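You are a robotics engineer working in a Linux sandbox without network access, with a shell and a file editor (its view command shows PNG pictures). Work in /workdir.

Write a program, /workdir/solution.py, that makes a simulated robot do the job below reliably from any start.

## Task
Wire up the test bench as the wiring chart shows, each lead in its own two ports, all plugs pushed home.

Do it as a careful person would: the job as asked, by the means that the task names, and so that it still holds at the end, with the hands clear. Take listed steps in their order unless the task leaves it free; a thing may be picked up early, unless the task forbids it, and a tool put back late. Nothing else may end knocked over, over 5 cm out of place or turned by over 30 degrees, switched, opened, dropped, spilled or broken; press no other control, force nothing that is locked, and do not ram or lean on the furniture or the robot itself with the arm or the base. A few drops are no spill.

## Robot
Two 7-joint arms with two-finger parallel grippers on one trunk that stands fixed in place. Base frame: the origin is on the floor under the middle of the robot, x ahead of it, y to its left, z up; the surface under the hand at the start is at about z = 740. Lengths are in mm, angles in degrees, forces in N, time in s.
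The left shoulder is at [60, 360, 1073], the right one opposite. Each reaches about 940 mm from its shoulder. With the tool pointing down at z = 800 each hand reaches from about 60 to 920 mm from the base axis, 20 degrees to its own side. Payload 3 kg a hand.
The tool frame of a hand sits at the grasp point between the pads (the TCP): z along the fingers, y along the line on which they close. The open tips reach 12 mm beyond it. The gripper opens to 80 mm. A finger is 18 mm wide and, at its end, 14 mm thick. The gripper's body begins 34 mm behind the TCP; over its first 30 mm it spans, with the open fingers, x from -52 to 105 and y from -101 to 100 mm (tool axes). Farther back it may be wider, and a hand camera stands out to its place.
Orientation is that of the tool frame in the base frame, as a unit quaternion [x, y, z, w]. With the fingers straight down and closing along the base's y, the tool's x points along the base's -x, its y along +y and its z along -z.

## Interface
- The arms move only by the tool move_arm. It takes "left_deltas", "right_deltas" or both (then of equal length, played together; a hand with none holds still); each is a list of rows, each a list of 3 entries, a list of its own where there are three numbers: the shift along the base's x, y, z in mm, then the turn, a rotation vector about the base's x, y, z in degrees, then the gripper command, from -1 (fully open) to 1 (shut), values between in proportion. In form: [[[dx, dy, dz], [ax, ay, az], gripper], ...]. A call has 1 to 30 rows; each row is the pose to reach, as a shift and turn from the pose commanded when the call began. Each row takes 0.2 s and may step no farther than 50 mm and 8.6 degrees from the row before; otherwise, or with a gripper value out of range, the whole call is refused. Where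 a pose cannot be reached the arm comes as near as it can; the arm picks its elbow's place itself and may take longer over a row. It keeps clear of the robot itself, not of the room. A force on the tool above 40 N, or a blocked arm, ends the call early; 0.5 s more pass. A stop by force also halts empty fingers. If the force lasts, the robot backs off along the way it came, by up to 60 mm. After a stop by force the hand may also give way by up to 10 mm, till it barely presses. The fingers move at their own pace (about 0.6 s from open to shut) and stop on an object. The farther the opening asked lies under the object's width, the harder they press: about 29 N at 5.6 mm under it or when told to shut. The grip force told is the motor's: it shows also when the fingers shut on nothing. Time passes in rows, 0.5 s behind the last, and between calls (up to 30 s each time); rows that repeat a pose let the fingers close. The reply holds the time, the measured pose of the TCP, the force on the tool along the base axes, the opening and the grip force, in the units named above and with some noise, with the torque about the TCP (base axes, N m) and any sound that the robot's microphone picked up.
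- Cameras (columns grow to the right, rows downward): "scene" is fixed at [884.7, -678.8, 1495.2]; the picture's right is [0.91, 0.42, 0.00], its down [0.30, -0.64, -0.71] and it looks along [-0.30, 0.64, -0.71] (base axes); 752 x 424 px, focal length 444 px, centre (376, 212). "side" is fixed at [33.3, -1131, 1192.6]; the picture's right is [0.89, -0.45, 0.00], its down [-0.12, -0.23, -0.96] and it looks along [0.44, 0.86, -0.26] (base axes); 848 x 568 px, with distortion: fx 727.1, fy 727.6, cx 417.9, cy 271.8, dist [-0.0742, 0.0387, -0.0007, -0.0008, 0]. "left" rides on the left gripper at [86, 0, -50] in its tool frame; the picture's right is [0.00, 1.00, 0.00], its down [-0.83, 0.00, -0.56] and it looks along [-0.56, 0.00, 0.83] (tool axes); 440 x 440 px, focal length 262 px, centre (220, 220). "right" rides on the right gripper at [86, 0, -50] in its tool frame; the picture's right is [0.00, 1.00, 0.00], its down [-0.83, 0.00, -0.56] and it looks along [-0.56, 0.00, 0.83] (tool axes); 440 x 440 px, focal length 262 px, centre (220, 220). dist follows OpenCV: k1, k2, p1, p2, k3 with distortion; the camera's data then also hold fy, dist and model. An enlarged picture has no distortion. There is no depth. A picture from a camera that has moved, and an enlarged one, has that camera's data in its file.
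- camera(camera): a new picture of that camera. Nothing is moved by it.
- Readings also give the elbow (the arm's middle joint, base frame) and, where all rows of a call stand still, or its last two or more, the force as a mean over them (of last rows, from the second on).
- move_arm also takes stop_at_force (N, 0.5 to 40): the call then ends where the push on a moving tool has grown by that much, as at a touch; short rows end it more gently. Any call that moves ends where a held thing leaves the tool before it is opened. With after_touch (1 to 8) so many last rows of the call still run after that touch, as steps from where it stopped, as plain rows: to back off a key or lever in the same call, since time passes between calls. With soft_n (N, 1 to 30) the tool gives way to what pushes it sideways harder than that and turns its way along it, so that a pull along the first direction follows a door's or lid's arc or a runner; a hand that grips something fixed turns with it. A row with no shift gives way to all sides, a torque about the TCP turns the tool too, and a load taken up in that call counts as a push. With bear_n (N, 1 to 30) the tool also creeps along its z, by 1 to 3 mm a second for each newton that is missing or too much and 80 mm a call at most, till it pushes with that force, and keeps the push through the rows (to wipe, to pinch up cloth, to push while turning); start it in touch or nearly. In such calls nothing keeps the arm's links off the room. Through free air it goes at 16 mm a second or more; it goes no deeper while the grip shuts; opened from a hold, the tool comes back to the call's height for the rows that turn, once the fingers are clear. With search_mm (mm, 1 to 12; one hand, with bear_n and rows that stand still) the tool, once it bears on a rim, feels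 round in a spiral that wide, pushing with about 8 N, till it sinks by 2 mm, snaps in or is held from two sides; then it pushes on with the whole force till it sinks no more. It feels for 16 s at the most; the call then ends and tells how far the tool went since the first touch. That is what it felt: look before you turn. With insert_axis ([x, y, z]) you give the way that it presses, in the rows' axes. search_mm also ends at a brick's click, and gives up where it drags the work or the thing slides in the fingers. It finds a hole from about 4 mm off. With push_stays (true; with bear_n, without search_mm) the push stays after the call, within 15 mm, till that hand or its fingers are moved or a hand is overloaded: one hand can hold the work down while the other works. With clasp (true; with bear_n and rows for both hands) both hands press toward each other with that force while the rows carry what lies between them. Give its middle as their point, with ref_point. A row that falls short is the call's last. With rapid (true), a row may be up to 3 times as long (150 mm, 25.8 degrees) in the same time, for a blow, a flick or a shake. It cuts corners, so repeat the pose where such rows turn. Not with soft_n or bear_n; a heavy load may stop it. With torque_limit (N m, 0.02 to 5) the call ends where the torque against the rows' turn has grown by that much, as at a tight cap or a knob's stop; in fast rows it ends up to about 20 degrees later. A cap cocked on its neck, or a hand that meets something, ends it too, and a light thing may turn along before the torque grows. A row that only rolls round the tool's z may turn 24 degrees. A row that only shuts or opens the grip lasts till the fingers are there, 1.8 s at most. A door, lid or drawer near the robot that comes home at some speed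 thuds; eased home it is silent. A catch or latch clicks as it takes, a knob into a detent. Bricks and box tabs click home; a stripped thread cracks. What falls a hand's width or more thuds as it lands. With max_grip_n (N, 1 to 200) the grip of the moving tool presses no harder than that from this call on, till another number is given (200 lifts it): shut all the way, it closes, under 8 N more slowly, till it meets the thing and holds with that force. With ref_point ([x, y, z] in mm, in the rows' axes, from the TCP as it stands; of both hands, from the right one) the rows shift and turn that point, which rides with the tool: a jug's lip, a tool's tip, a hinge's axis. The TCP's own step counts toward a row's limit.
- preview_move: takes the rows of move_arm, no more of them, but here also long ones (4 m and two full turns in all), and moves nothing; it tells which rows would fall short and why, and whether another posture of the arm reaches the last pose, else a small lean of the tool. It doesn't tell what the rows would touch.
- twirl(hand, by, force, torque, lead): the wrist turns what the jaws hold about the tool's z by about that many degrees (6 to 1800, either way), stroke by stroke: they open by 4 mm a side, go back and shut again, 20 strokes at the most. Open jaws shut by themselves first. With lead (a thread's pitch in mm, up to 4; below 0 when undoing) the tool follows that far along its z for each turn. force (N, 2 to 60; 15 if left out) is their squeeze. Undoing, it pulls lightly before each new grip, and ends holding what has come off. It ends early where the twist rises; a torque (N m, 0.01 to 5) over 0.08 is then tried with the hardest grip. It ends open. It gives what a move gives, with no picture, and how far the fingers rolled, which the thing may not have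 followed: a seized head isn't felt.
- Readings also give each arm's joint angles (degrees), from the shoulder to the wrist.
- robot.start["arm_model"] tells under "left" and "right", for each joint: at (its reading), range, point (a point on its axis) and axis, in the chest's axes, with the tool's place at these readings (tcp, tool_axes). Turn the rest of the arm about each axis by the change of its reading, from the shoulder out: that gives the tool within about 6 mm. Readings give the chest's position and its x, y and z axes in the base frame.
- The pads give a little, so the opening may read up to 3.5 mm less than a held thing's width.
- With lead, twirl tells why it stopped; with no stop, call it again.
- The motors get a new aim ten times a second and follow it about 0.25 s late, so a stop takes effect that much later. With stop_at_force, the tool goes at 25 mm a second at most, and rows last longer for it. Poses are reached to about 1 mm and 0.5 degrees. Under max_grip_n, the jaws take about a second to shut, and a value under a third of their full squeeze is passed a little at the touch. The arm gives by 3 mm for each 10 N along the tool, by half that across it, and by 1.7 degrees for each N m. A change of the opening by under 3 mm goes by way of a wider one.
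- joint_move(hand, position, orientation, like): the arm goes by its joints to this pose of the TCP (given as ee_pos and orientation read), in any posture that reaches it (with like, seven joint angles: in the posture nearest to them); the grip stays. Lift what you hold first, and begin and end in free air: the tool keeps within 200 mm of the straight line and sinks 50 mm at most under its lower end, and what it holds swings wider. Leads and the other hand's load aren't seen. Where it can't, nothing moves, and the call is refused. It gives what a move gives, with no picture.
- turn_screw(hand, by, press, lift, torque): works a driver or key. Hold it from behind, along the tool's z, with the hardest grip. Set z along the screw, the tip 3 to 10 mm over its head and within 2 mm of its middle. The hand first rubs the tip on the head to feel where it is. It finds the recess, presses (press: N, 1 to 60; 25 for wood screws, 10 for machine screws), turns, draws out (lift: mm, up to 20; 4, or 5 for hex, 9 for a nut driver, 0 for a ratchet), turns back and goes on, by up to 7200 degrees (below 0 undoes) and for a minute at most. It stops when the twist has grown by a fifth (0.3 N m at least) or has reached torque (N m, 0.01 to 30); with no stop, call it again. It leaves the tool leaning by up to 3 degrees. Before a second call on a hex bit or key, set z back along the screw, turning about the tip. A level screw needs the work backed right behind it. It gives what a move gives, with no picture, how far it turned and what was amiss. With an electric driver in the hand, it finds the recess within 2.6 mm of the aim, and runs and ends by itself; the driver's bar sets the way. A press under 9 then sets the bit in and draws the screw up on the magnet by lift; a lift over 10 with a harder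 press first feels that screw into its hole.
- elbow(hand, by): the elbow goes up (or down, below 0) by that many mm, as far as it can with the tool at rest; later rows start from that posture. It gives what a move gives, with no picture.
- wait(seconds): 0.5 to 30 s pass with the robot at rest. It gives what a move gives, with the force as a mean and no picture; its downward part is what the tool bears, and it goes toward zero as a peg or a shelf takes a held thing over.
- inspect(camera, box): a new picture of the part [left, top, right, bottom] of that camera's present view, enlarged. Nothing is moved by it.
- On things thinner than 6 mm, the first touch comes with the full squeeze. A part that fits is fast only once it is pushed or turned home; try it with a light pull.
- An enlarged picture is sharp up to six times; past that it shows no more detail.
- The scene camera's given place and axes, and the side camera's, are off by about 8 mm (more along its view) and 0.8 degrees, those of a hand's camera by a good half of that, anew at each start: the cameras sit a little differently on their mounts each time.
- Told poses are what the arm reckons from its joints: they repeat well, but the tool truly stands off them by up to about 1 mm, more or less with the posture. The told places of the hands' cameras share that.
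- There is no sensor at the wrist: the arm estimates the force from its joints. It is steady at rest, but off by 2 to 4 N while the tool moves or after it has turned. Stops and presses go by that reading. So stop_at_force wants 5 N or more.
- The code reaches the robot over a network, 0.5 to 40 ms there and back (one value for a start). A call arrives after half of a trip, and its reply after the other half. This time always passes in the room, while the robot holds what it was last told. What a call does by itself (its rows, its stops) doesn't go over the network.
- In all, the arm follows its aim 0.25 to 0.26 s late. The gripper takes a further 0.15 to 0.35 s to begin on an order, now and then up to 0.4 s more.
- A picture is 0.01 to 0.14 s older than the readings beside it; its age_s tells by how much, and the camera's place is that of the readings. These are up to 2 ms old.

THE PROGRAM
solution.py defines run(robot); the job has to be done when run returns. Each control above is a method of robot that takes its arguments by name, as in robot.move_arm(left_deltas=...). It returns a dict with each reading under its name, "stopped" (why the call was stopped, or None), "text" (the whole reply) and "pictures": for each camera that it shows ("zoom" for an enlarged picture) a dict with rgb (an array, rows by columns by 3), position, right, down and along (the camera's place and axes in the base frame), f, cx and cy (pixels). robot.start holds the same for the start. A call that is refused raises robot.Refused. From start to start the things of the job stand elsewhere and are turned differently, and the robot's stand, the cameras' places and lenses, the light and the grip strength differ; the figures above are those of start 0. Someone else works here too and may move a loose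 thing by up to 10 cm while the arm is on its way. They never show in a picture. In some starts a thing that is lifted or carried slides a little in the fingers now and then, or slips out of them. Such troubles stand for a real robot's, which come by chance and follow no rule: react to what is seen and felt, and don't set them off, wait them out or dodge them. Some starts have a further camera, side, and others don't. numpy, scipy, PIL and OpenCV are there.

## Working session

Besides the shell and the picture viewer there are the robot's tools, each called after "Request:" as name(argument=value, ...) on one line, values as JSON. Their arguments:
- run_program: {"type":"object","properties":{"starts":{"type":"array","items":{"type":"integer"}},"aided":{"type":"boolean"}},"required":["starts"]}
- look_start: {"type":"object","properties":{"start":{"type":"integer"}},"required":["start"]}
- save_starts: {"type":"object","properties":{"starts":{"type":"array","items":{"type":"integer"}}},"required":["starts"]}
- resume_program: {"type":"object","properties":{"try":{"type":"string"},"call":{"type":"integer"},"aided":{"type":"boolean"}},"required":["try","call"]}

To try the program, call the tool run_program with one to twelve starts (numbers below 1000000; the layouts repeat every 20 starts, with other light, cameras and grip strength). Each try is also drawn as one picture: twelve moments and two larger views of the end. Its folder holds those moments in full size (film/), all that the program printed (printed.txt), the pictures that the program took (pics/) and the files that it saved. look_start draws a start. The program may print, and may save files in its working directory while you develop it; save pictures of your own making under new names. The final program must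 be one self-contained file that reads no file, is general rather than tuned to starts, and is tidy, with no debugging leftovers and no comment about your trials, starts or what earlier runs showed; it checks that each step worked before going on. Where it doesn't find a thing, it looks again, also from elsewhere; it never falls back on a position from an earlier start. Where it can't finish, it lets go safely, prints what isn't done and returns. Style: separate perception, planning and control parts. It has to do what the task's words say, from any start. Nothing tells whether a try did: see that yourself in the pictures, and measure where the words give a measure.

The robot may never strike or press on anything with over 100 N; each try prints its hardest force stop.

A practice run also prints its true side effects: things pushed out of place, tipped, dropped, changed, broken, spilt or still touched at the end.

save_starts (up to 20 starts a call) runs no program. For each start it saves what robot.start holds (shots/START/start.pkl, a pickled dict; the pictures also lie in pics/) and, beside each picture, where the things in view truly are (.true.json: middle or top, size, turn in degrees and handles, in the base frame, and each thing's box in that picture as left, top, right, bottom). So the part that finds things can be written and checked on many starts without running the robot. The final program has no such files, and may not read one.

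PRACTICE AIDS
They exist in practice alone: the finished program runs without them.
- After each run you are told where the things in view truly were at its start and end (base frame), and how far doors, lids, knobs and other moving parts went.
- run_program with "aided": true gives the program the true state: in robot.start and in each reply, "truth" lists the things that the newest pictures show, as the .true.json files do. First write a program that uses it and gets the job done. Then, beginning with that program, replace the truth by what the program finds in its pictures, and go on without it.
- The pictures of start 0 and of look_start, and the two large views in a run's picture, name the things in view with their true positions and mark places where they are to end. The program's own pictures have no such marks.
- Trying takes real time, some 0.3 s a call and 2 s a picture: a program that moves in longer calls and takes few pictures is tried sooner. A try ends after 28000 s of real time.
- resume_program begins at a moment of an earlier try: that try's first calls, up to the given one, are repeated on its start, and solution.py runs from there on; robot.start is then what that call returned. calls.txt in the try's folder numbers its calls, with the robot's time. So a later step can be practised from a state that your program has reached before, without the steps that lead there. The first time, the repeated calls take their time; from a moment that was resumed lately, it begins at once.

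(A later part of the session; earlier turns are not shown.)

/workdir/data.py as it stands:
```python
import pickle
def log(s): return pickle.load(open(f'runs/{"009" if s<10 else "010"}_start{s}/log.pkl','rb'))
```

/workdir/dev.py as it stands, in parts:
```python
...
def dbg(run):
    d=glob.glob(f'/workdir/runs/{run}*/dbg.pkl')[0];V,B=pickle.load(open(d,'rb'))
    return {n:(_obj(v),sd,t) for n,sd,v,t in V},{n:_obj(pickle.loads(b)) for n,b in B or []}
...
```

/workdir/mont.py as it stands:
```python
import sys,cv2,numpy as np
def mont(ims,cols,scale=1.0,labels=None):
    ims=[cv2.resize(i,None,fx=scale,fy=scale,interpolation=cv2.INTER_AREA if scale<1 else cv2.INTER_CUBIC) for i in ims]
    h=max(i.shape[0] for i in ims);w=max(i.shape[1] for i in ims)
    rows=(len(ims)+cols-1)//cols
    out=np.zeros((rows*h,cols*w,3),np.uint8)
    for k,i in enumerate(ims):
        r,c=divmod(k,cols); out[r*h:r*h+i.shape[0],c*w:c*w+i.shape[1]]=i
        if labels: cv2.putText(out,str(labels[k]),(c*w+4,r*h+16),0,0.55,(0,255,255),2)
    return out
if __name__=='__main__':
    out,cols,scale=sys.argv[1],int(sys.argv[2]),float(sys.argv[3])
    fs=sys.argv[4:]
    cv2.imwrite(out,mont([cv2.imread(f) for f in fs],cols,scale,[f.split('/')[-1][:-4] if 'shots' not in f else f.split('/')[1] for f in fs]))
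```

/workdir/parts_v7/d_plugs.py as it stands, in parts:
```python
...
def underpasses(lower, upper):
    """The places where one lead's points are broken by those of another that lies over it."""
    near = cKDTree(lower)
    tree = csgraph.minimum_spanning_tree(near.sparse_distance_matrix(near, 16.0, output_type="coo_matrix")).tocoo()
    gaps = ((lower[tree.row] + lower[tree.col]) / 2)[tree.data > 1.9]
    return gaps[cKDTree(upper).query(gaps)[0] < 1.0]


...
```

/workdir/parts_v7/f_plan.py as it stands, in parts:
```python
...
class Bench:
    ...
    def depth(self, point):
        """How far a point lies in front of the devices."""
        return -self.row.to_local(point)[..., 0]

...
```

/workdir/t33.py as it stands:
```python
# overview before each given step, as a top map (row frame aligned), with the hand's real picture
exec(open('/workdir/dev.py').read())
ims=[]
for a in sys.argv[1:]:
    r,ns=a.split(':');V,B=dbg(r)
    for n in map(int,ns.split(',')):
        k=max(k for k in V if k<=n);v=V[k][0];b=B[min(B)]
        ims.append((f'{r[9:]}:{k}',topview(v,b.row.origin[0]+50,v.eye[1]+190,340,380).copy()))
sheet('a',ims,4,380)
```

```bash
cd /workdir && sed -n 1,45p parts/d_plugs.py; sed -n '125,/^def overlap/p' parts/d_plugs.py; cat parts/e_chart.py
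```

```text
# ----------------------------------------------------------------------------------------------
# Perception: leads and plugs
# ----------------------------------------------------------------------------------------------

@dataclass
class Shape:
    """A plug: its body, the metal ahead of it, the relief behind it, and the opening it is held at."""
    length: float
    width: float
    height: float
    metal: float
    relief: float
    held: float
    round: bool = False


CABLE = 3.6
SHAPES = {"banana": Shape(26.0, 11.0, 11.0, 13.0, 9.5, 9.7, True),
          "usb-a": Shape(26.0, 16.0, 8.0, 9.0, 8.0, 15.0),
          "usb-c": Shape(22.0, 12.4, 6.6, 6.3, 8.0, 11.2),
          "cable": Shape(18.0, CABLE, CABLE, 0.0, 0.0, 2.0, True)}

# How a lead differs from the mat: log red/green, log blue/green and log green.
TINTS = {"black": (0.25, 0.12, -0.88), "red": (1.33, 0.0, -0.76), "blue": (-0.17, 0.64, -0.34),
         "yellow": (0.43, -1.0, 0.26), "white": (0.28, 0.08, 0.44), "green": (-0.42, -0.48, -0.1),
         "orange": (0.9, -0.62, -0.14)}
COLOURS = list(TINTS)
KINDS = {colour: ("banana", "banana") if colour in COLOURS[:4] else ("usb-a", "usb-c") for colour in COLOURS}


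@dataclass(eq=False)
class Plug:
    """A plug, or a stretch of cable: its middle and the way it points."""
    colour: str
    kind: str
    centre: np.ndarray
    yaw: float
    score: float = 0.0
    area: float = 0.0

    @property
    def shape(self):
        return SHAPES[self.kind]

@functools.lru_cache(None)
def plug_filter(kind, yaw):
    """On a 1 mm map, answers 1 to a body with a cable behind it and nothing beside or ahead of it."""
    x, y = np.mgrid[-32:33, -32:33]
    ahead, side = heading(yaw), heading(yaw + 90)
    along, across = x * ahead[0] + y * ahead[1], np.abs(x * side[0] + y * side[1])
    half, wide = SHAPES[kind].length / 2, SHAPES[kind].width / 2
    zones = [(0.4, (np.abs(along) < half - 1) & (across < wide - 3)),
             (0.4, (np.abs(along) < half - 1) & (across >= wide - 3) & (across < wide - 0.5)),
             (0.2, (along < -half - 2) & (along > -half - 18) & (across < 2)),
             (-0.4, (np.abs(along) < half) & (across > wide + 1.5) & (across < wide + 5)),
             (-0.5, (along > half + 3) & (along < half + 10) & (across < wide - 1)),
             (-0.3, (along < -half - 5) & (along > -half - 18) & (across > 4.5) & (across < wide + 2))]
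    return sum(weight * zone / zone.sum() for weight, zone in zones).astype(np.float32)


def plug_solids(kind):
    """Corner points of a plug's body, relief and first length of cable (plug frame)."""
    shape = SHAPES[kind]
    angles = np.radians(np.arange(0, 360, 22.5))

    def ring(x, diameter):
        return np.c_[0 * angles + x, diameter / 2 * np.cos(angles), diameter / 2 * np.sin(angles)]
    half = vec(shape.length, shape.width, shape.height) / 2
    body = np.r_[ring(half[0], shape.width), ring(-half[0], shape.width)] if shape.round else corners(-half, half)
    end = -half[0] - shape.relief
    return [body, np.r_[ring(-half[0], min(8.0, shape.height - 1)), ring(end, 5.0)],
            np.r_[ring(end, CABLE), ring(end - 4, CABLE)]]


def cut_out(image, cell, reach):
    """The square of an image round a (column, row) cell, 0 beyond the image."""
    shift = np.float32([[1, 0, reach - cell[0]], [0, 1, reach - cell[1]]])
    return cv2.warpAffine(image.astype(np.float32), shift, (2 * reach + 1,) * 2, flags=cv2.INTER_NEAREST)


def fit_outline(top, plug, reach, turns, shown=0.75):
    """Shifts and turns a plug until its silhouette covers its colour, and scores the overlap.

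    The score falls where less than the part `shown` of the silhouette is in view.
    """
    size, slack = int(40 / top.step), int(reach / top.step)
    anchor = np.round(top.cell(plug.centre)).astype(int)
    share, valid = (cut_out(image, anchor, size + slack)
                    for image in (top.share[plug.colour], top.valid & (top.others(plug.colour) < 0.4)))
    evidence, yaws = (share - 0.45) * valid, plug.yaw + np.asarray(turns, float)
    masks, tops = np.zeros((2, len(yaws), 2 * size + 1, 2 * size + 1), np.uint8)
    for (k, yaw), solid in itertools.product(enumerate(yaws), plug_solids(plug.kind)):
        cells = top.cell(Frame(plug.centre, yaw).to_base(solid)) - anchor + size
        fill_hull(masks[k], cells)
        fill_hull(tops[k], cells[solid[:, 2] > -0.1])
    gains = correlate(evidence, tops) + correlate(np.maximum(evidence, 0), masks > tops)
    gains = ndimage.gaussian_filter(gains, (0, 0.7 / top.step, 0.7 / top.step))
    k, row, column = np.unravel_index(gains.argmax(), gains.shape)
    mask = masks[k]
    share, valid = (image[row:row + len(mask), column:column + len(mask)] for image in (share, valid))
    near, far = (cv2.dilate(mask, np.ones((int(gap / top.step) | 1,) * 2, np.uint8)) for gap in (3, 11))
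    rim = (far - near) * valid
    score = ((share * mask).sum() / max((valid * mask).sum(), shown * mask.sum())
             - (share * rim).sum() / max(rim.sum(), 1))
    scale = (plug.centre[2] - top.view.eye[2]) / (top.level - top.view.eye[2])
    offset = (vec(row, column) - slack) * top.step * scale
    return Plug(plug.colour, plug.kind, plug.centre + np.r_[offset, 0], wrap(yaws[k]), float(score),
                float(gains.max()) * top.step ** 2)


def thick_spots(share):
    """Cells of a 1 mm map where a colour is thicker than a cable."""
    solid = cv2.GaussianBlur(share, (0, 0), 3.5, borderType=cv2.BORDER_CONSTANT)
    peaks = np.argwhere((solid == ndimage.maximum_filter(solid, 13)) & (solid > max(0.4, 0.55 * solid.max())))
    return sorted(peaks, key=lambda peak: -solid[tuple(peak)])[:6]


def find_plugs(top, colour, kinds):
    """The loose plugs of one colour that a map shows, best first, one for each of kinds at most."""
    shrink = int(round(1.0 / top.step))
    share = top.share[colour][::shrink, ::shrink]
    yaws = range(0, 360, 15)
    spots = []
    for row, column in thick_spots(share):
        patch, fits = cut_out(share, (column, row), 42), {}
        for kind in set(kinds):
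            answer = correlate(patch, np.array([plug_filter(kind, yaw) for yaw in yaws]))
            k, *place = np.unravel_index(answer.argmax(), answer.shape)
            centre = np.r_[top.low + vec(row, column) + place - 10, TABLE + SHAPES[kind].height / 2]
            fits[kind] = fit_outline(top, Plug(colour, kind, centre, yaws[k]), 5, np.arange(-12, 13, 2))
            fits[kind].score = (fits[kind].score + float(answer.max())) / 2
        spots.append((max(fits.values(), key=lambda plug: plug.area), fits))
    kept = []
    for plug, fits in sorted(spots, key=lambda spot: -spot[0].score):
        if plug.score > 0.43 and not any(overlap(plug, other) for other, _ in kept):
            kept.append((plug, fits))
    kept = kept[:len(kinds)]
    order = max(itertools.permutations(kinds, len(kept)),
                key=lambda order: sum(fits[kind].area for kind, (_, fits) in zip(order, kept)))
    return [fits[kind] for kind, (_, fits) in zip(order, kept)]


def overlap(plug, other):

# ----------------------------------------------------------------------------------------------
# Perception: the wiring chart
# ----------------------------------------------------------------------------------------------

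# The card leans back and shows one dot for each port, in the ports' order, with its lead below.
CHART_LEAN, CHART_DOT_HEIGHT = 30.0, 182.0
CHART_DOTS = vec(183.5, 153.5, 113, 85.5, 55.5, 30, -7, -36.5, -72, -93.5, -114.5, -148.5, -169.5, -190.5)
CHART_INKS = {"black": (0.2, 0.2, 0.22), "red": (0.87, 0.24, 0.25), "blue": (0.26, 0.43, 0.84),
              "yellow": (0.98, 0.87, 0.27), "white": (1.05, 1.06, 1.12), "green": (0.29, 0.62, 0.36),
              "orange": (0.97, 0.55, 0.25)}


def chart_points(across, up):
    across, up = np.broadcast_arrays(across, up)
    lean = np.radians(CHART_LEAN)
    return np.stack([up * np.sin(lean), across, TABLE + 1 + up * np.cos(lean)], -1)


def find_chart(view, guess, reach, step, turns):
    """The chart's frame near a guess, from its row of black dots; None if they don't show."""
    level = np.log(view.rgb.max(2).astype(np.float32) + 10)
    inside, around = vec((-3.2, 0), (3.2, 0), (0, 3.2), (0, -3.2)), vec((-9.5, -4), (9.5, -4), (0, 7.5))
    across, up = np.r_[inside, around].T
    probes = chart_points(CHART_DOTS[:, None] + across, CHART_DOT_HEIGHT + up)
    shifts = np.array(list(itertools.product(*(np.arange(-r, r + 1e-6, step) for r in reach))))
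    best = (0.25, None)
    for yaw in guess.yaw + np.asarray(turns, float):
        points = Frame(guess.origin, yaw).to_base(probes).reshape(-1, 3) + shifts[:, None]
        values = np.concatenate([view.sample(part, level) for part in np.array_split(points, 4)])
        values = values.reshape(len(shifts), -1, len(up))
        depth = (values[..., 4:] + vec(0, 0, 0.3)).min(-1) - values[..., :4].mean(-1)
        score = np.minimum(depth, 1.5).mean(1) - 0.7 * depth.std(1)
        if score.max() > best[0]:
            best = (score.max(), Frame(guess.origin + shifts[score.argmax()], yaw))
    return best[1]


def read_chart(view, chart):
    """The lead's colour for each port, or None if the lines don't pair up clearly."""
    def colours(offset):
        points = chart_points(CHART_DOTS[:, None] + offset, np.linspace(142, 162, 11))
        return np.median(view.sample(chart.to_base(points)), axis=1) + 1.0
    paper = np.maximum(colours(-10.5), colours(10.5))
    inks = np.array([colours(offset) for offset in np.linspace(-3, 3, 7)]) / paper
    slots = [(colour, kind) for colour in COLOURS for kind in KINDS[colour]]
    kinds = [kind for device in DEVICES for _, kind, _ in device.ports]
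    misfit = np.linalg.norm(inks[:, :, None] - np.array([CHART_INKS[colour] for colour, _ in slots]), axis=3).min(0)
    misfit += 9 * (np.array(kinds)[:, None] != np.array([kind for _, kind in slots]))
    ports, chosen = linear_sum_assignment(misfit)
    return [slots[k][0] for k in chosen] if misfit[ports, chosen].max() < 0.42 else None
```

```bash
cd /workdir && python3 - <<'E'
exec(open('/workdir/dev.py').read())
for r,ns in (('024_start165',(41,58)),('024_start145',(41,59,163,188))):
    V,B=dbg(r)
    for n in ns:
        b=B[n];print(r,n,'red under',b.depth(underpasses(b.leads['red'],b.leads['black'])),'black under',b.depth(underpasses(b.leads['black'],b.leads['red'])))
E
python3 t33.py 024_start165:58,73,208,224 024_start145:74,163,188,206,223,234,247 024_start156:73
```

```text
024_start165 41 red under [174.51] black under [248.53]
024_start165 58 red under [245.54 229.51] black under [248.53 216.05 161.04]
024_start145 41 red under [261.5 174. ] black under [249.]
024_start145 59 red under [243.5 228.5 159.5] black under [213.]
024_start145 163 red under [193.5 187.5] black under []
024_start145 188 red under [197.  181.5] black under []
```

View /workdir/v/a.png

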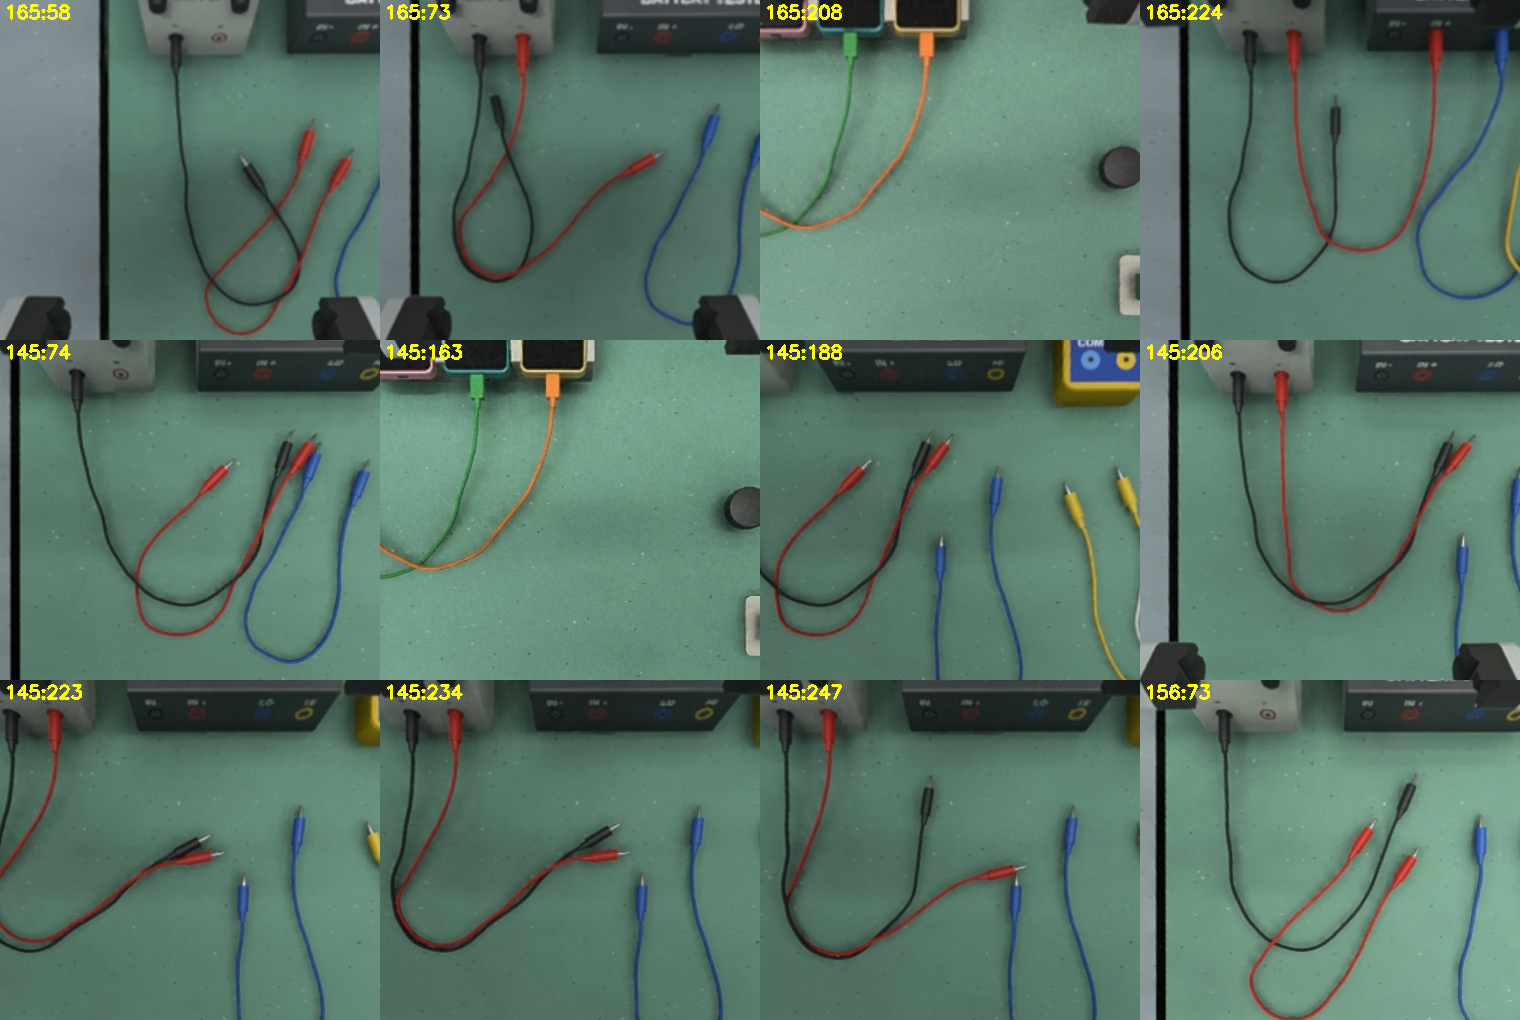

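```bash
cd /workdir && ls && cat build.sh && awk 'length>120{print FILENAME":"FNR": "length}' parts/*.py && grep -n "MAT" parts/*.py; wc -l parts/*.py solution.py
```

```text
__pycache__
ba0.py
build.sh
cal0.pkl
calF.pkl
curves.pkl
data.py
debug.py
dev.py
drag.pkl
drag2.pkl
e1.py
ed.py
first.pkl
g1.py
g2.py
g3.py
g4.py
g5.py
g6.py
gauge.pkl
helpers.py
kin.py
lg.py
lg.sh
mkres.py
mont.py
mounts.pkl
o1.txt
parts
parts_v1
parts_v2
parts_v3
parts_v4
parts_v5
parts_v6
parts_v7
pics
plane.pkl
rows.pkl
runs
shots
showlog.py
solution.py
start0
sv.py
t1.py
t10.py
t11.py
t12.py
t13.py
t14.py
t15.py
t16.py
t17.py
t18.py
t19.py
t2.py
t20.py
t21.py
t22.py
t23.py
t24.py
t25.py
t26.py
t27.py
t28.py
t29.py
t3.py
t30.py
t31.py
t32.py
t33.py
t34.py
t35.py
t36.py
t37.py
t38.py
t39.py
t4.py
t40.py
t41.py
t42.py
t43.py
t44.py
t45.py
t46.py
t47.py
t48.py
t49.py
t5.py
t50.py
t51.py
t52.py
t6.py
t7.py
t8.py
t9.py
t_cal.py
truth.pkl
v
#!/bin/sh
cd /workdir; cat parts/*.py > solution.py; [ "$1" = final ] || cat debug.py >> solution.py; python3 -m py_compile solution.py && wc -l solution.py
parts/d_plugs.py:49: 124
parts/f_plan.py:120: 130
parts/f_plan.py:261: 124
parts/f_plan.py:344: 122
parts/f_plan.py:371: 123
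parts/f_plan.py:442: 121
parts/f_plan.py:529: 125
parts/f_plan.py:531: 121
parts/f_plan.py:552: 121
parts/f_plan.py:577: 122
parts/f_plan.py:592: 123
parts/h_job.py:188: 130
parts/c_bench.py:9:DARK, GREY, LIGHT, MAT = (35, 35, 35), (65, 68, 68), (195, 195, 185), (100, 135, 113)
   110 parts/a_base.py
    81 parts/b_calib.py
   167 parts/c_bench.py
   302 parts/d_plugs.py
    52 parts/e_chart.py
   623 parts/f_plan.py
   151 parts/g_control.py
   368 parts/h_job.py
  1854 solution.py
  3708 total
```

```bash
cd /workdir && cat parts/a_base.py parts/b_calib.py parts/c_bench.py
```

```text
"""Wires the test bench as its chart shows.

Perception: each hand camera is calibrated on its own finger pads, then finds the devices, the
chart and the plugs. Planning: picks the next plug and a grasp that clears the bench. Control:
grasps, carries and presses each plug home, and checks every step.
Lengths are in mm, angles in degrees, all in the base frame unless named otherwise.
"""
import functools
import itertools
from dataclasses import dataclass, field, replace

import cv2
import numpy as np
from scipy import ndimage
from scipy.optimize import least_squares, linear_sum_assignment
from scipy.sparse import csgraph
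from scipy.spatial import cKDTree, distance_matrix
from scipy.spatial.transform import Rotation

# ----------------------------------------------------------------------------------------------
# Geometry
# ----------------------------------------------------------------------------------------------

TABLE = 740.0
UP = np.array([0.0, 0.0, 1.0])
CAMERA_AT = np.array([86.0, 0.0, -50.0])
CAMERA_AXES = np.array([[0.0, 1.0, 0.0], [-0.8269, 0.0, -0.5623], [-0.5623, 0.0, 0.8269]]).T


def vec(*values):
    return np.array(values, float)


def turn(axis, degrees):
    return Rotation.from_euler(axis, degrees, degrees=True).as_matrix()


def heading(yaw):
    return vec(np.cos(np.radians(yaw)), np.sin(np.radians(yaw)), 0.0)


def bearing(direction):
    return float(np.degrees(np.arctan2(direction[1], direction[0])))


def wrap(degrees):
    return (degrees + 180.0) % 360.0 - 180.0


def tool_axes(yaw=0.0, tilt=0.0, flipped=False):
    """Fingers down, leaning forward by tilt; flipped puts the camera on the far side."""
    down = np.diag([1.0, -1.0, -1.0] if flipped else [-1.0, 1.0, -1.0])
    return turn("z", yaw) @ turn("y", -tilt) @ down


def between(first, last, parts):
    """The poses, each (place, axes), at these parts of the way from one pose to another."""
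    spin = Rotation.from_matrix(last[1] @ first[1].T).as_rotvec()
    return [(first[0] + part * (last[0] - first[0]), Rotation.from_rotvec(part * spin).as_matrix() @ first[1])
            for part in parts]


def corners(low, high):
    return np.array(list(itertools.product(*zip(low, high))), float)


@dataclass
class View:
    """A picture, its camera's pose, and the pose and opening of the hand that took it."""
    rgb: np.ndarray
    f: float
    centre: np.ndarray
    eye: np.ndarray
    axes: np.ndarray
    tcp: np.ndarray
    tool: np.ndarray
    width: float

    def project(self, points):
        local = (np.asarray(points, float) - self.eye) @ self.axes
        return self.centre + self.f * local[..., :2] / np.maximum(local[..., 2:], 1.0)

    def sample(self, points, image=None):
        """Values of the picture (or of an image of its size) at a grid of points; 0 outside."""
        image = self.rgb if image is None else image
        pixels = self.project(points).astype(np.float32)
        return cv2.remap(image, pixels, None, cv2.INTER_LINEAR)


def make_view(picture, width, mount=np.zeros(6), shift=np.zeros(3)):
    """Corrects the told camera pose by the mount's error (tool mm, camera degrees)."""
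    told = np.array([picture["right"], picture["down"], picture["along"]], float).T
    tool = Rotation.from_matrix(told @ CAMERA_AXES.T).as_matrix()
    tcp = np.array(picture["position"], float) - tool @ CAMERA_AT - shift
    axes = tool @ CAMERA_AXES @ Rotation.from_rotvec(mount[3:6], degrees=True).as_matrix()
    return View(np.ascontiguousarray(picture["rgb"]), picture["f"],
                vec(picture["cx"], picture["cy"]) - 0.5, tcp + tool @ (CAMERA_AT + mount[:3]),
                axes, tcp, tool, width)


def pick(image, pixels):
    """Bilinear values of a one-channel image at pixel positions of any shape."""
    return ndimage.map_coordinates(image, [pixels[..., 1], pixels[..., 0]], order=1, mode="nearest")


def correlate(image, kernels):
    """Each kernel's answer at each place where it lies wholly inside the image."""
    windows = np.lib.stride_tricks.sliding_window_view(image.astype(np.float32), kernels.shape[1:])
    return np.tensordot(kernels.astype(np.float32), windows, axes=((1, 2), (2, 3)))


# ----------------------------------------------------------------------------------------------
# Perception: a hand camera's place on its mount, from the outlines of the black finger pads
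# ----------------------------------------------------------------------------------------------

# Each edge of a pad: its two ends (y counted from the pad's face) and its outward direction.
PAD_EDGES = np.array([
    [[-8.42, 2.5, -5.63], [-8.42, 7.0, -5.75], [-0.6, 0.0, -0.8]],
    [[8.42, 2.5, 9.97], [8.42, 8.0, 10.09], [0.6, 0.0, 0.8]],
    [[8.77, 9.44, -3.27], [8.73, 9.43, 8.73], [0.0, 1.0, 0.0]],
    [[-6.47, 8.02, -5.92], [6.98, 8.05, -5.88], [0.0, 1.0, 0.0]]])
PAD_RANGE = 95.0


def pad_outline(width, count):
    """Points on the pads' edges, with each edge's direction and outward side (tool frame)."""
    points, along, outward = [], [], []
    for side, (first, last, out) in itertools.product((-1, 1), PAD_EDGES):
        mirror = vec(1, side, 1)
        points += list((np.linspace(first, last, count) + vec(0, width / 2, 0)) * mirror)
        along += [(last - first) * mirror] * count
        outward += [out * mirror] * count
    return np.array(points), np.array(along), np.array(outward)


def project_tool(picture, points, mount):
    axes = CAMERA_AXES @ Rotation.from_rotvec(mount[3:6], degrees=True).as_matrix()
    local = (points - CAMERA_AT - mount[:3]) @ axes
    return vec(picture["cx"], picture["cy"]) - 0.5 + picture["f"] * local[..., :2] / local[..., 2:]


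def smooth_grey(picture):
    return cv2.GaussianBlur(picture["rgb"].astype(np.float32).mean(2), (0, 0), 0.8)


def rough_mount(shots):
    """The camera shift, on a grid, that puts the pads' outline on dark-to-bright steps."""
    steps = np.arange(-22.5, 22.6, 1.5)
    shifts = np.array(list(itertools.product(steps, steps[6:-6], steps)))[:, None]
    score = -(shifts[:, 0] ** 2).sum(1) / 2500
    for picture, width in shots:
        points, _, outward = pad_outline(width, 3)
        level = np.log(smooth_grey(picture) + 10)
        inner, outer = (pick(level, project_tool(picture, points + gap * outward - shifts, np.zeros(6)))
                        for gap in (-1.4, 1.4))
        score += np.clip(outer - inner, -0.5, 0.5).mean(1) - 0.3 * inner.mean(1)
    return np.r_[shifts[score.argmax(), 0], 0, 0, 0]


def find_pad_edges(picture, width, mount, reach):
    """Outline points with the pixels where their edges truly lie, and the edges' normals."""
    points, along, outward = pad_outline(width, 10)
    pixels = project_tool(picture, points, mount)
    tangent = project_tool(picture, points + 0.01 * along, mount) - pixels
    normal = tangent[:, ::-1] * vec(-1, 1) / np.linalg.norm(tangent, axis=1)[:, None]
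    normal *= np.sign(((project_tool(picture, points + outward, mount) - pixels) * normal).sum(1))[:, None]
    span = reach * picture["f"] / PAD_RANGE + 1
    offsets = np.arange(-span, span, 0.1)
    profile = pick(smooth_grey(picture), pixels[:, None] + offsets[:, None] * normal[:, None])
    slope = ndimage.gaussian_filter1d(profile, 10, axis=1, order=1, mode="nearest")
    best = slope.argmax(1)
    seen = ((slope.max(1) > 0.24) & (best > 2) & (best < len(offsets) - 3)
            & (pixels > 3).all(1) & (pixels < picture["rgb"].shape[0] - 4).all(1))
    return points[seen], (pixels + offsets[best, None] * normal)[seen], normal[seen]


def fit_mount(shots):
    """The mount's error from (picture, opening) pairs, or None if the pads don't fit."""
    def misfit(state, edges):
        return np.concatenate([
            (((project_tool(picture, points, state) - pixels) * normal).sum(1) - state[6])
            * PAD_RANGE / picture["f"] for (picture, _), (points, pixels, normal) in zip(shots, edges)])

    state = np.r_[rough_mount(shots), 0.3]
    spread = vec(6, 4, 6, 0.3, 0.3, 0.3, 1)
    for reach in (2.0, 1.2, 0.8):
        edges = [find_pad_edges(picture, width, state, reach) for picture, width in shots]
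        state = least_squares(lambda s: np.r_[misfit(s, edges) / 0.1, s / spread], state, loss="soft_l1").x
    fitting = (np.abs(misfit(state, edges)) < 0.2).sum()
    return state[:6] if fitting > 48 * len(shots) else None


# ----------------------------------------------------------------------------------------------
# Perception: the devices
# ----------------------------------------------------------------------------------------------

# A device's frame has its origin under the middle of its front, x into it, y left, z as the base.
# A face is its plane ("front", or the height of a top), its extent and its paint, back to front:
# ("rect", colour, y, half width, from, to) or ("disc", colour, y, middle, radius).
DARK, GREY, LIGHT, MAT = (35, 35, 35), (65, 68, 68), (195, 195, 185), (100, 135, 113)
RED, BLUE, YELLOW = (170, 50, 42), (55, 85, 165), (205, 175, 50)


def socket(colour, inner, y):
    return [("disc", colour, y, 770, 7.5), ("disc", inner, y, 770, 4.6), ("disc", DARK, y, 770, 2.3)]


def usb_socket(y):
    return [("rect", (120, 125, 120), y, 7.5, 765.2, 772.8), ("rect", DARK, y, 6.3, 766.4, 771.6),
            ("rect", (110, 115, 110), y, 1.6, 780.5, 787.5)]


def phone(colour, y):
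    return [("rect", colour, y, 30, 0, 130), ("rect", DARK, y, 27.3, 3, 127),
            ("rect", (230, 230, 220), y, 18.7, 49, 92), ("rect", (160, 160, 155), y, 11, 57, 84)]


@dataclass
class Device:
    name: str
    hand: str
    row_y: float
    plane: object
    extent: tuple
    paint: list
    solids: list
    ports: list


DEVICES = [
    Device("supply", "left", 300, "front", (42, 750, 858),
           [("rect", LIGHT, 0, 47, 740, 862), ("rect", (45, 70, 50), 0, 35, 833, 854),
            ("disc", GREY, 32, 817, 8), ("disc", GREY, -32, 817, 8)]
           + socket(DARK, LIGHT, 20) + socket(RED, LIGHT, -20),
           [((0, -48, 740), (140, 48, 863)), ((-13, -41, 811), (0, 41, 829))],
           [("supply -", "banana", (0, 20, 770)), ("supply +", "banana", (0, -20, 770))]),
    Device("tester", "left", 120, "front", (82, 752, 780),
           [("rect", GREY, 0, 88, 740, 797)] + socket(DARK, (90, 92, 92), 68)
           + socket(RED, (90, 92, 92), 30) + socket(BLUE, (90, 92, 92), -30)
           + socket(YELLOW, (90, 92, 92), -68),
           [((0, -89, 740), (90, 89, 798)), ((35, -60, 798), (82, 60, 809))],
           [("tester IN-", "banana", (0, 68, 770)), ("tester IN+", "banana", (0, 30, 770)),
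            ("tester LO", "banana", (0, -30, 770)), ("tester HI", "banana", (0, -68, 770))]),
    Device("meter", "left", -50, 772.0, (39, -13, 142),
           [("rect", YELLOW, 0, 40, -14, 143), ("rect", BLUE, 0, 34.5, -9.5, 138),
            ("rect", (175, 185, 160), 0, 28, 98, 130), ("disc", GREY, 0, 61, 20.5),
            ("disc", (115, 160, 215), 16, 11, 8.5), ("disc", YELLOW, -16, 11, 8.5),
            ("disc", DARK, 16, 11, 2.3), ("disc", DARK, -16, 11, 2.3)],
           [((-18, -42, 740), (145, 42, 772.5)), ((39, -22, 772), (83, 22, 788))],
           [("meter COM", "banana", (11, 16, 772)), ("meter V", "banana", (11, -16, 772))]),
    Device("charger", "right", -190, "front", (55, 756, 790),
           [("rect", (45, 50, 48), 0, 59, 740, 793)] + usb_socket(38) + usb_socket(0) + usb_socket(-38),
           [((0, -60, 740), (70, 60, 795))],
           [("charger 1", "usb-a", (0, 38, 769)), ("charger 2", "usb-a", (0, 0, 769)),
            ("charger 3", "usb-a", (0, -38, 769))]),
    Device("phones", "right", -390, 773.5, (100, 0, 100),
           [("rect", (160, 158, 148), 0, 105, -10, 140)] + phone((200, 145, 160), 70)
           + phone((50, 130, 135), 0) + phone((195, 175, 100), -70),
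           [((0, -107, 740), (145, 107, 777))],
           [("phone A", "usb-c", (0, 70, 769)), ("phone B", "usb-c", (0, 0, 769)),
            ("phone C", "usb-c", (0, -70, 769))])]


@dataclass
class Frame:
    """A place on the table and a turn about the vertical."""
    origin: np.ndarray
    yaw: float

    def to_base(self, points):
        return np.asarray(points, float) @ turn("z", self.yaw).T + self.origin

    def to_local(self, points):
        return (np.asarray(points, float) - self.origin) @ turn("z", self.yaw)


def fill_hull(image, pixels, value=1):
    hull = cv2.convexHull(np.round(np.clip(pixels, -4000, 4000) * 16).astype(np.int32))
    cv2.fillConvexPoly(image, hull, value, shift=4)


def open_area(view):
    """1 where the picture shows the room, 0 where it shows the hand."""
    area = np.ones(view.rgb.shape[:2], np.float32)
    half = view.width / 2
    pieces = [corners((-52, -104, -55), (24, 104, -32))]
    for side in (-1, 1):
        pad = corners((-10, half - 1, -5), (10.5, half + 16, 13.5))
        stem = np.r_[corners((-11, half + 6, -6), (12, half + 18, -2)),
                     corners((-16, half + 12, -36), (16, half + 42, -30))]
        pieces += [pad * vec(1, side, 1), stem * vec(1, side, 1)]
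    for piece in pieces:
        fill_hull(area, view.project(piece @ view.tool.T + view.tcp), 0)
    return area


def face_grid(device, step, margin=(0, 0)):
    """Points that cover a device's face (device frame), with their two coordinates in it."""
    half, low, high = device.extent
    across, along = np.meshgrid(np.arange(-half - margin[1] * step, half + margin[1] * step + 1e-6, step),
                                np.arange(low - margin[0] * step, high + margin[0] * step + 1e-6, step))
    if device.plane == "front":
        return np.stack([0 * across, across, along], -1), across, along
    return np.stack([along, across, 0 * across + device.plane], -1), across, along


def face_template(device, step):
    _, across, along = face_grid(device, step)
    canvas = np.zeros(across.shape + (3,), np.float32)
    for shape, colour, y, *size in device.paint:
        if shape == "rect":
            inside = np.minimum(size[0] - np.abs(across - y), np.minimum(along - size[1], size[2] - along))
        else:
            inside = size[1] - np.hypot(across - y, along - size[0])
        canvas += np.clip(inside / step + 0.5, 0, 1)[..., None] * (colour - canvas)
    return canvas


def band_pass(image, valid, step):
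    def blur(sigma):
        weight = cv2.GaussianBlur(valid, (0, 0), sigma)[..., None]
        return cv2.GaussianBlur(image * valid[..., None], (0, 0), sigma) / np.maximum(weight, 1e-3)
    return ((blur(1.2) - blur(9.0 / step)) * valid[..., None]).astype(np.float32)


def match_device(view, device, guess, reach, step):
    """(score, frame) of the best match of a device's face within reach (x, y) of a guess."""
    margin = np.round(vec(*reach) / step).astype(int)
    points = guess.to_base(face_grid(device, step, margin)[0])
    valid = (view.sample(points, open_area(view)) > 0.99).astype(np.float32)
    seen = band_pass(view.sample(points).astype(np.float32), valid, step)
    template = face_template(device, step)
    template = band_pass(template, np.ones(template.shape[:2], np.float32), step)
    energy = cv2.matchTemplate((seen ** 2).sum(2), np.ones(template.shape[:2], np.float32), cv2.TM_CCORR)
    score = (cv2.matchTemplate(seen, template, cv2.TM_CCORR)
             / np.sqrt((np.maximum(energy, 0) + template.size) * (template ** 2).sum()))
    peak = np.array(np.unravel_index(score.argmax(), score.shape))
    along, across = (peak - margin) * step
    port = np.mean([place for _, _, place in device.ports], axis=0)
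    if device.plane != "front":
        return float(score.max()), Frame(guess.to_base((along, across, 0)), guess.yaw)
    ray = guess.to_base(port + (0, across, along)) - view.eye
    found = view.eye + ray * (port[2] - view.eye[2]) / ray[2]
    return float(score.max()), Frame(guess.origin + found - guess.to_base(port), guess.yaw)


def find_row(view):
    """The frame of the row of devices, from the meter's face; None if that isn't in view."""
    meter = next(device for device in DEVICES if device.name == "meter")
    ahead = view.eye + view.axes[:, 2] * (meter.plane - view.eye[2]) / view.axes[2, 2]
    matches = [match_device(view, meter, Frame(ahead * vec(1, 1, 0), yaw), (300, 340), 2.0)
               for yaw in range(-12, 13, 3)]
    score, frame = max(matches, key=lambda match: match[0])
    matches = [match_device(view, meter, Frame(frame.origin, frame.yaw + change), (12, 12), 1.0)
               for change in np.arange(-2, 2.1, 0.5)]
    score, frame = max(matches, key=lambda match: match[0])
    return Frame(frame.to_base((0, -meter.row_y, 0)), frame.yaw) if score > 0.55 else None
```

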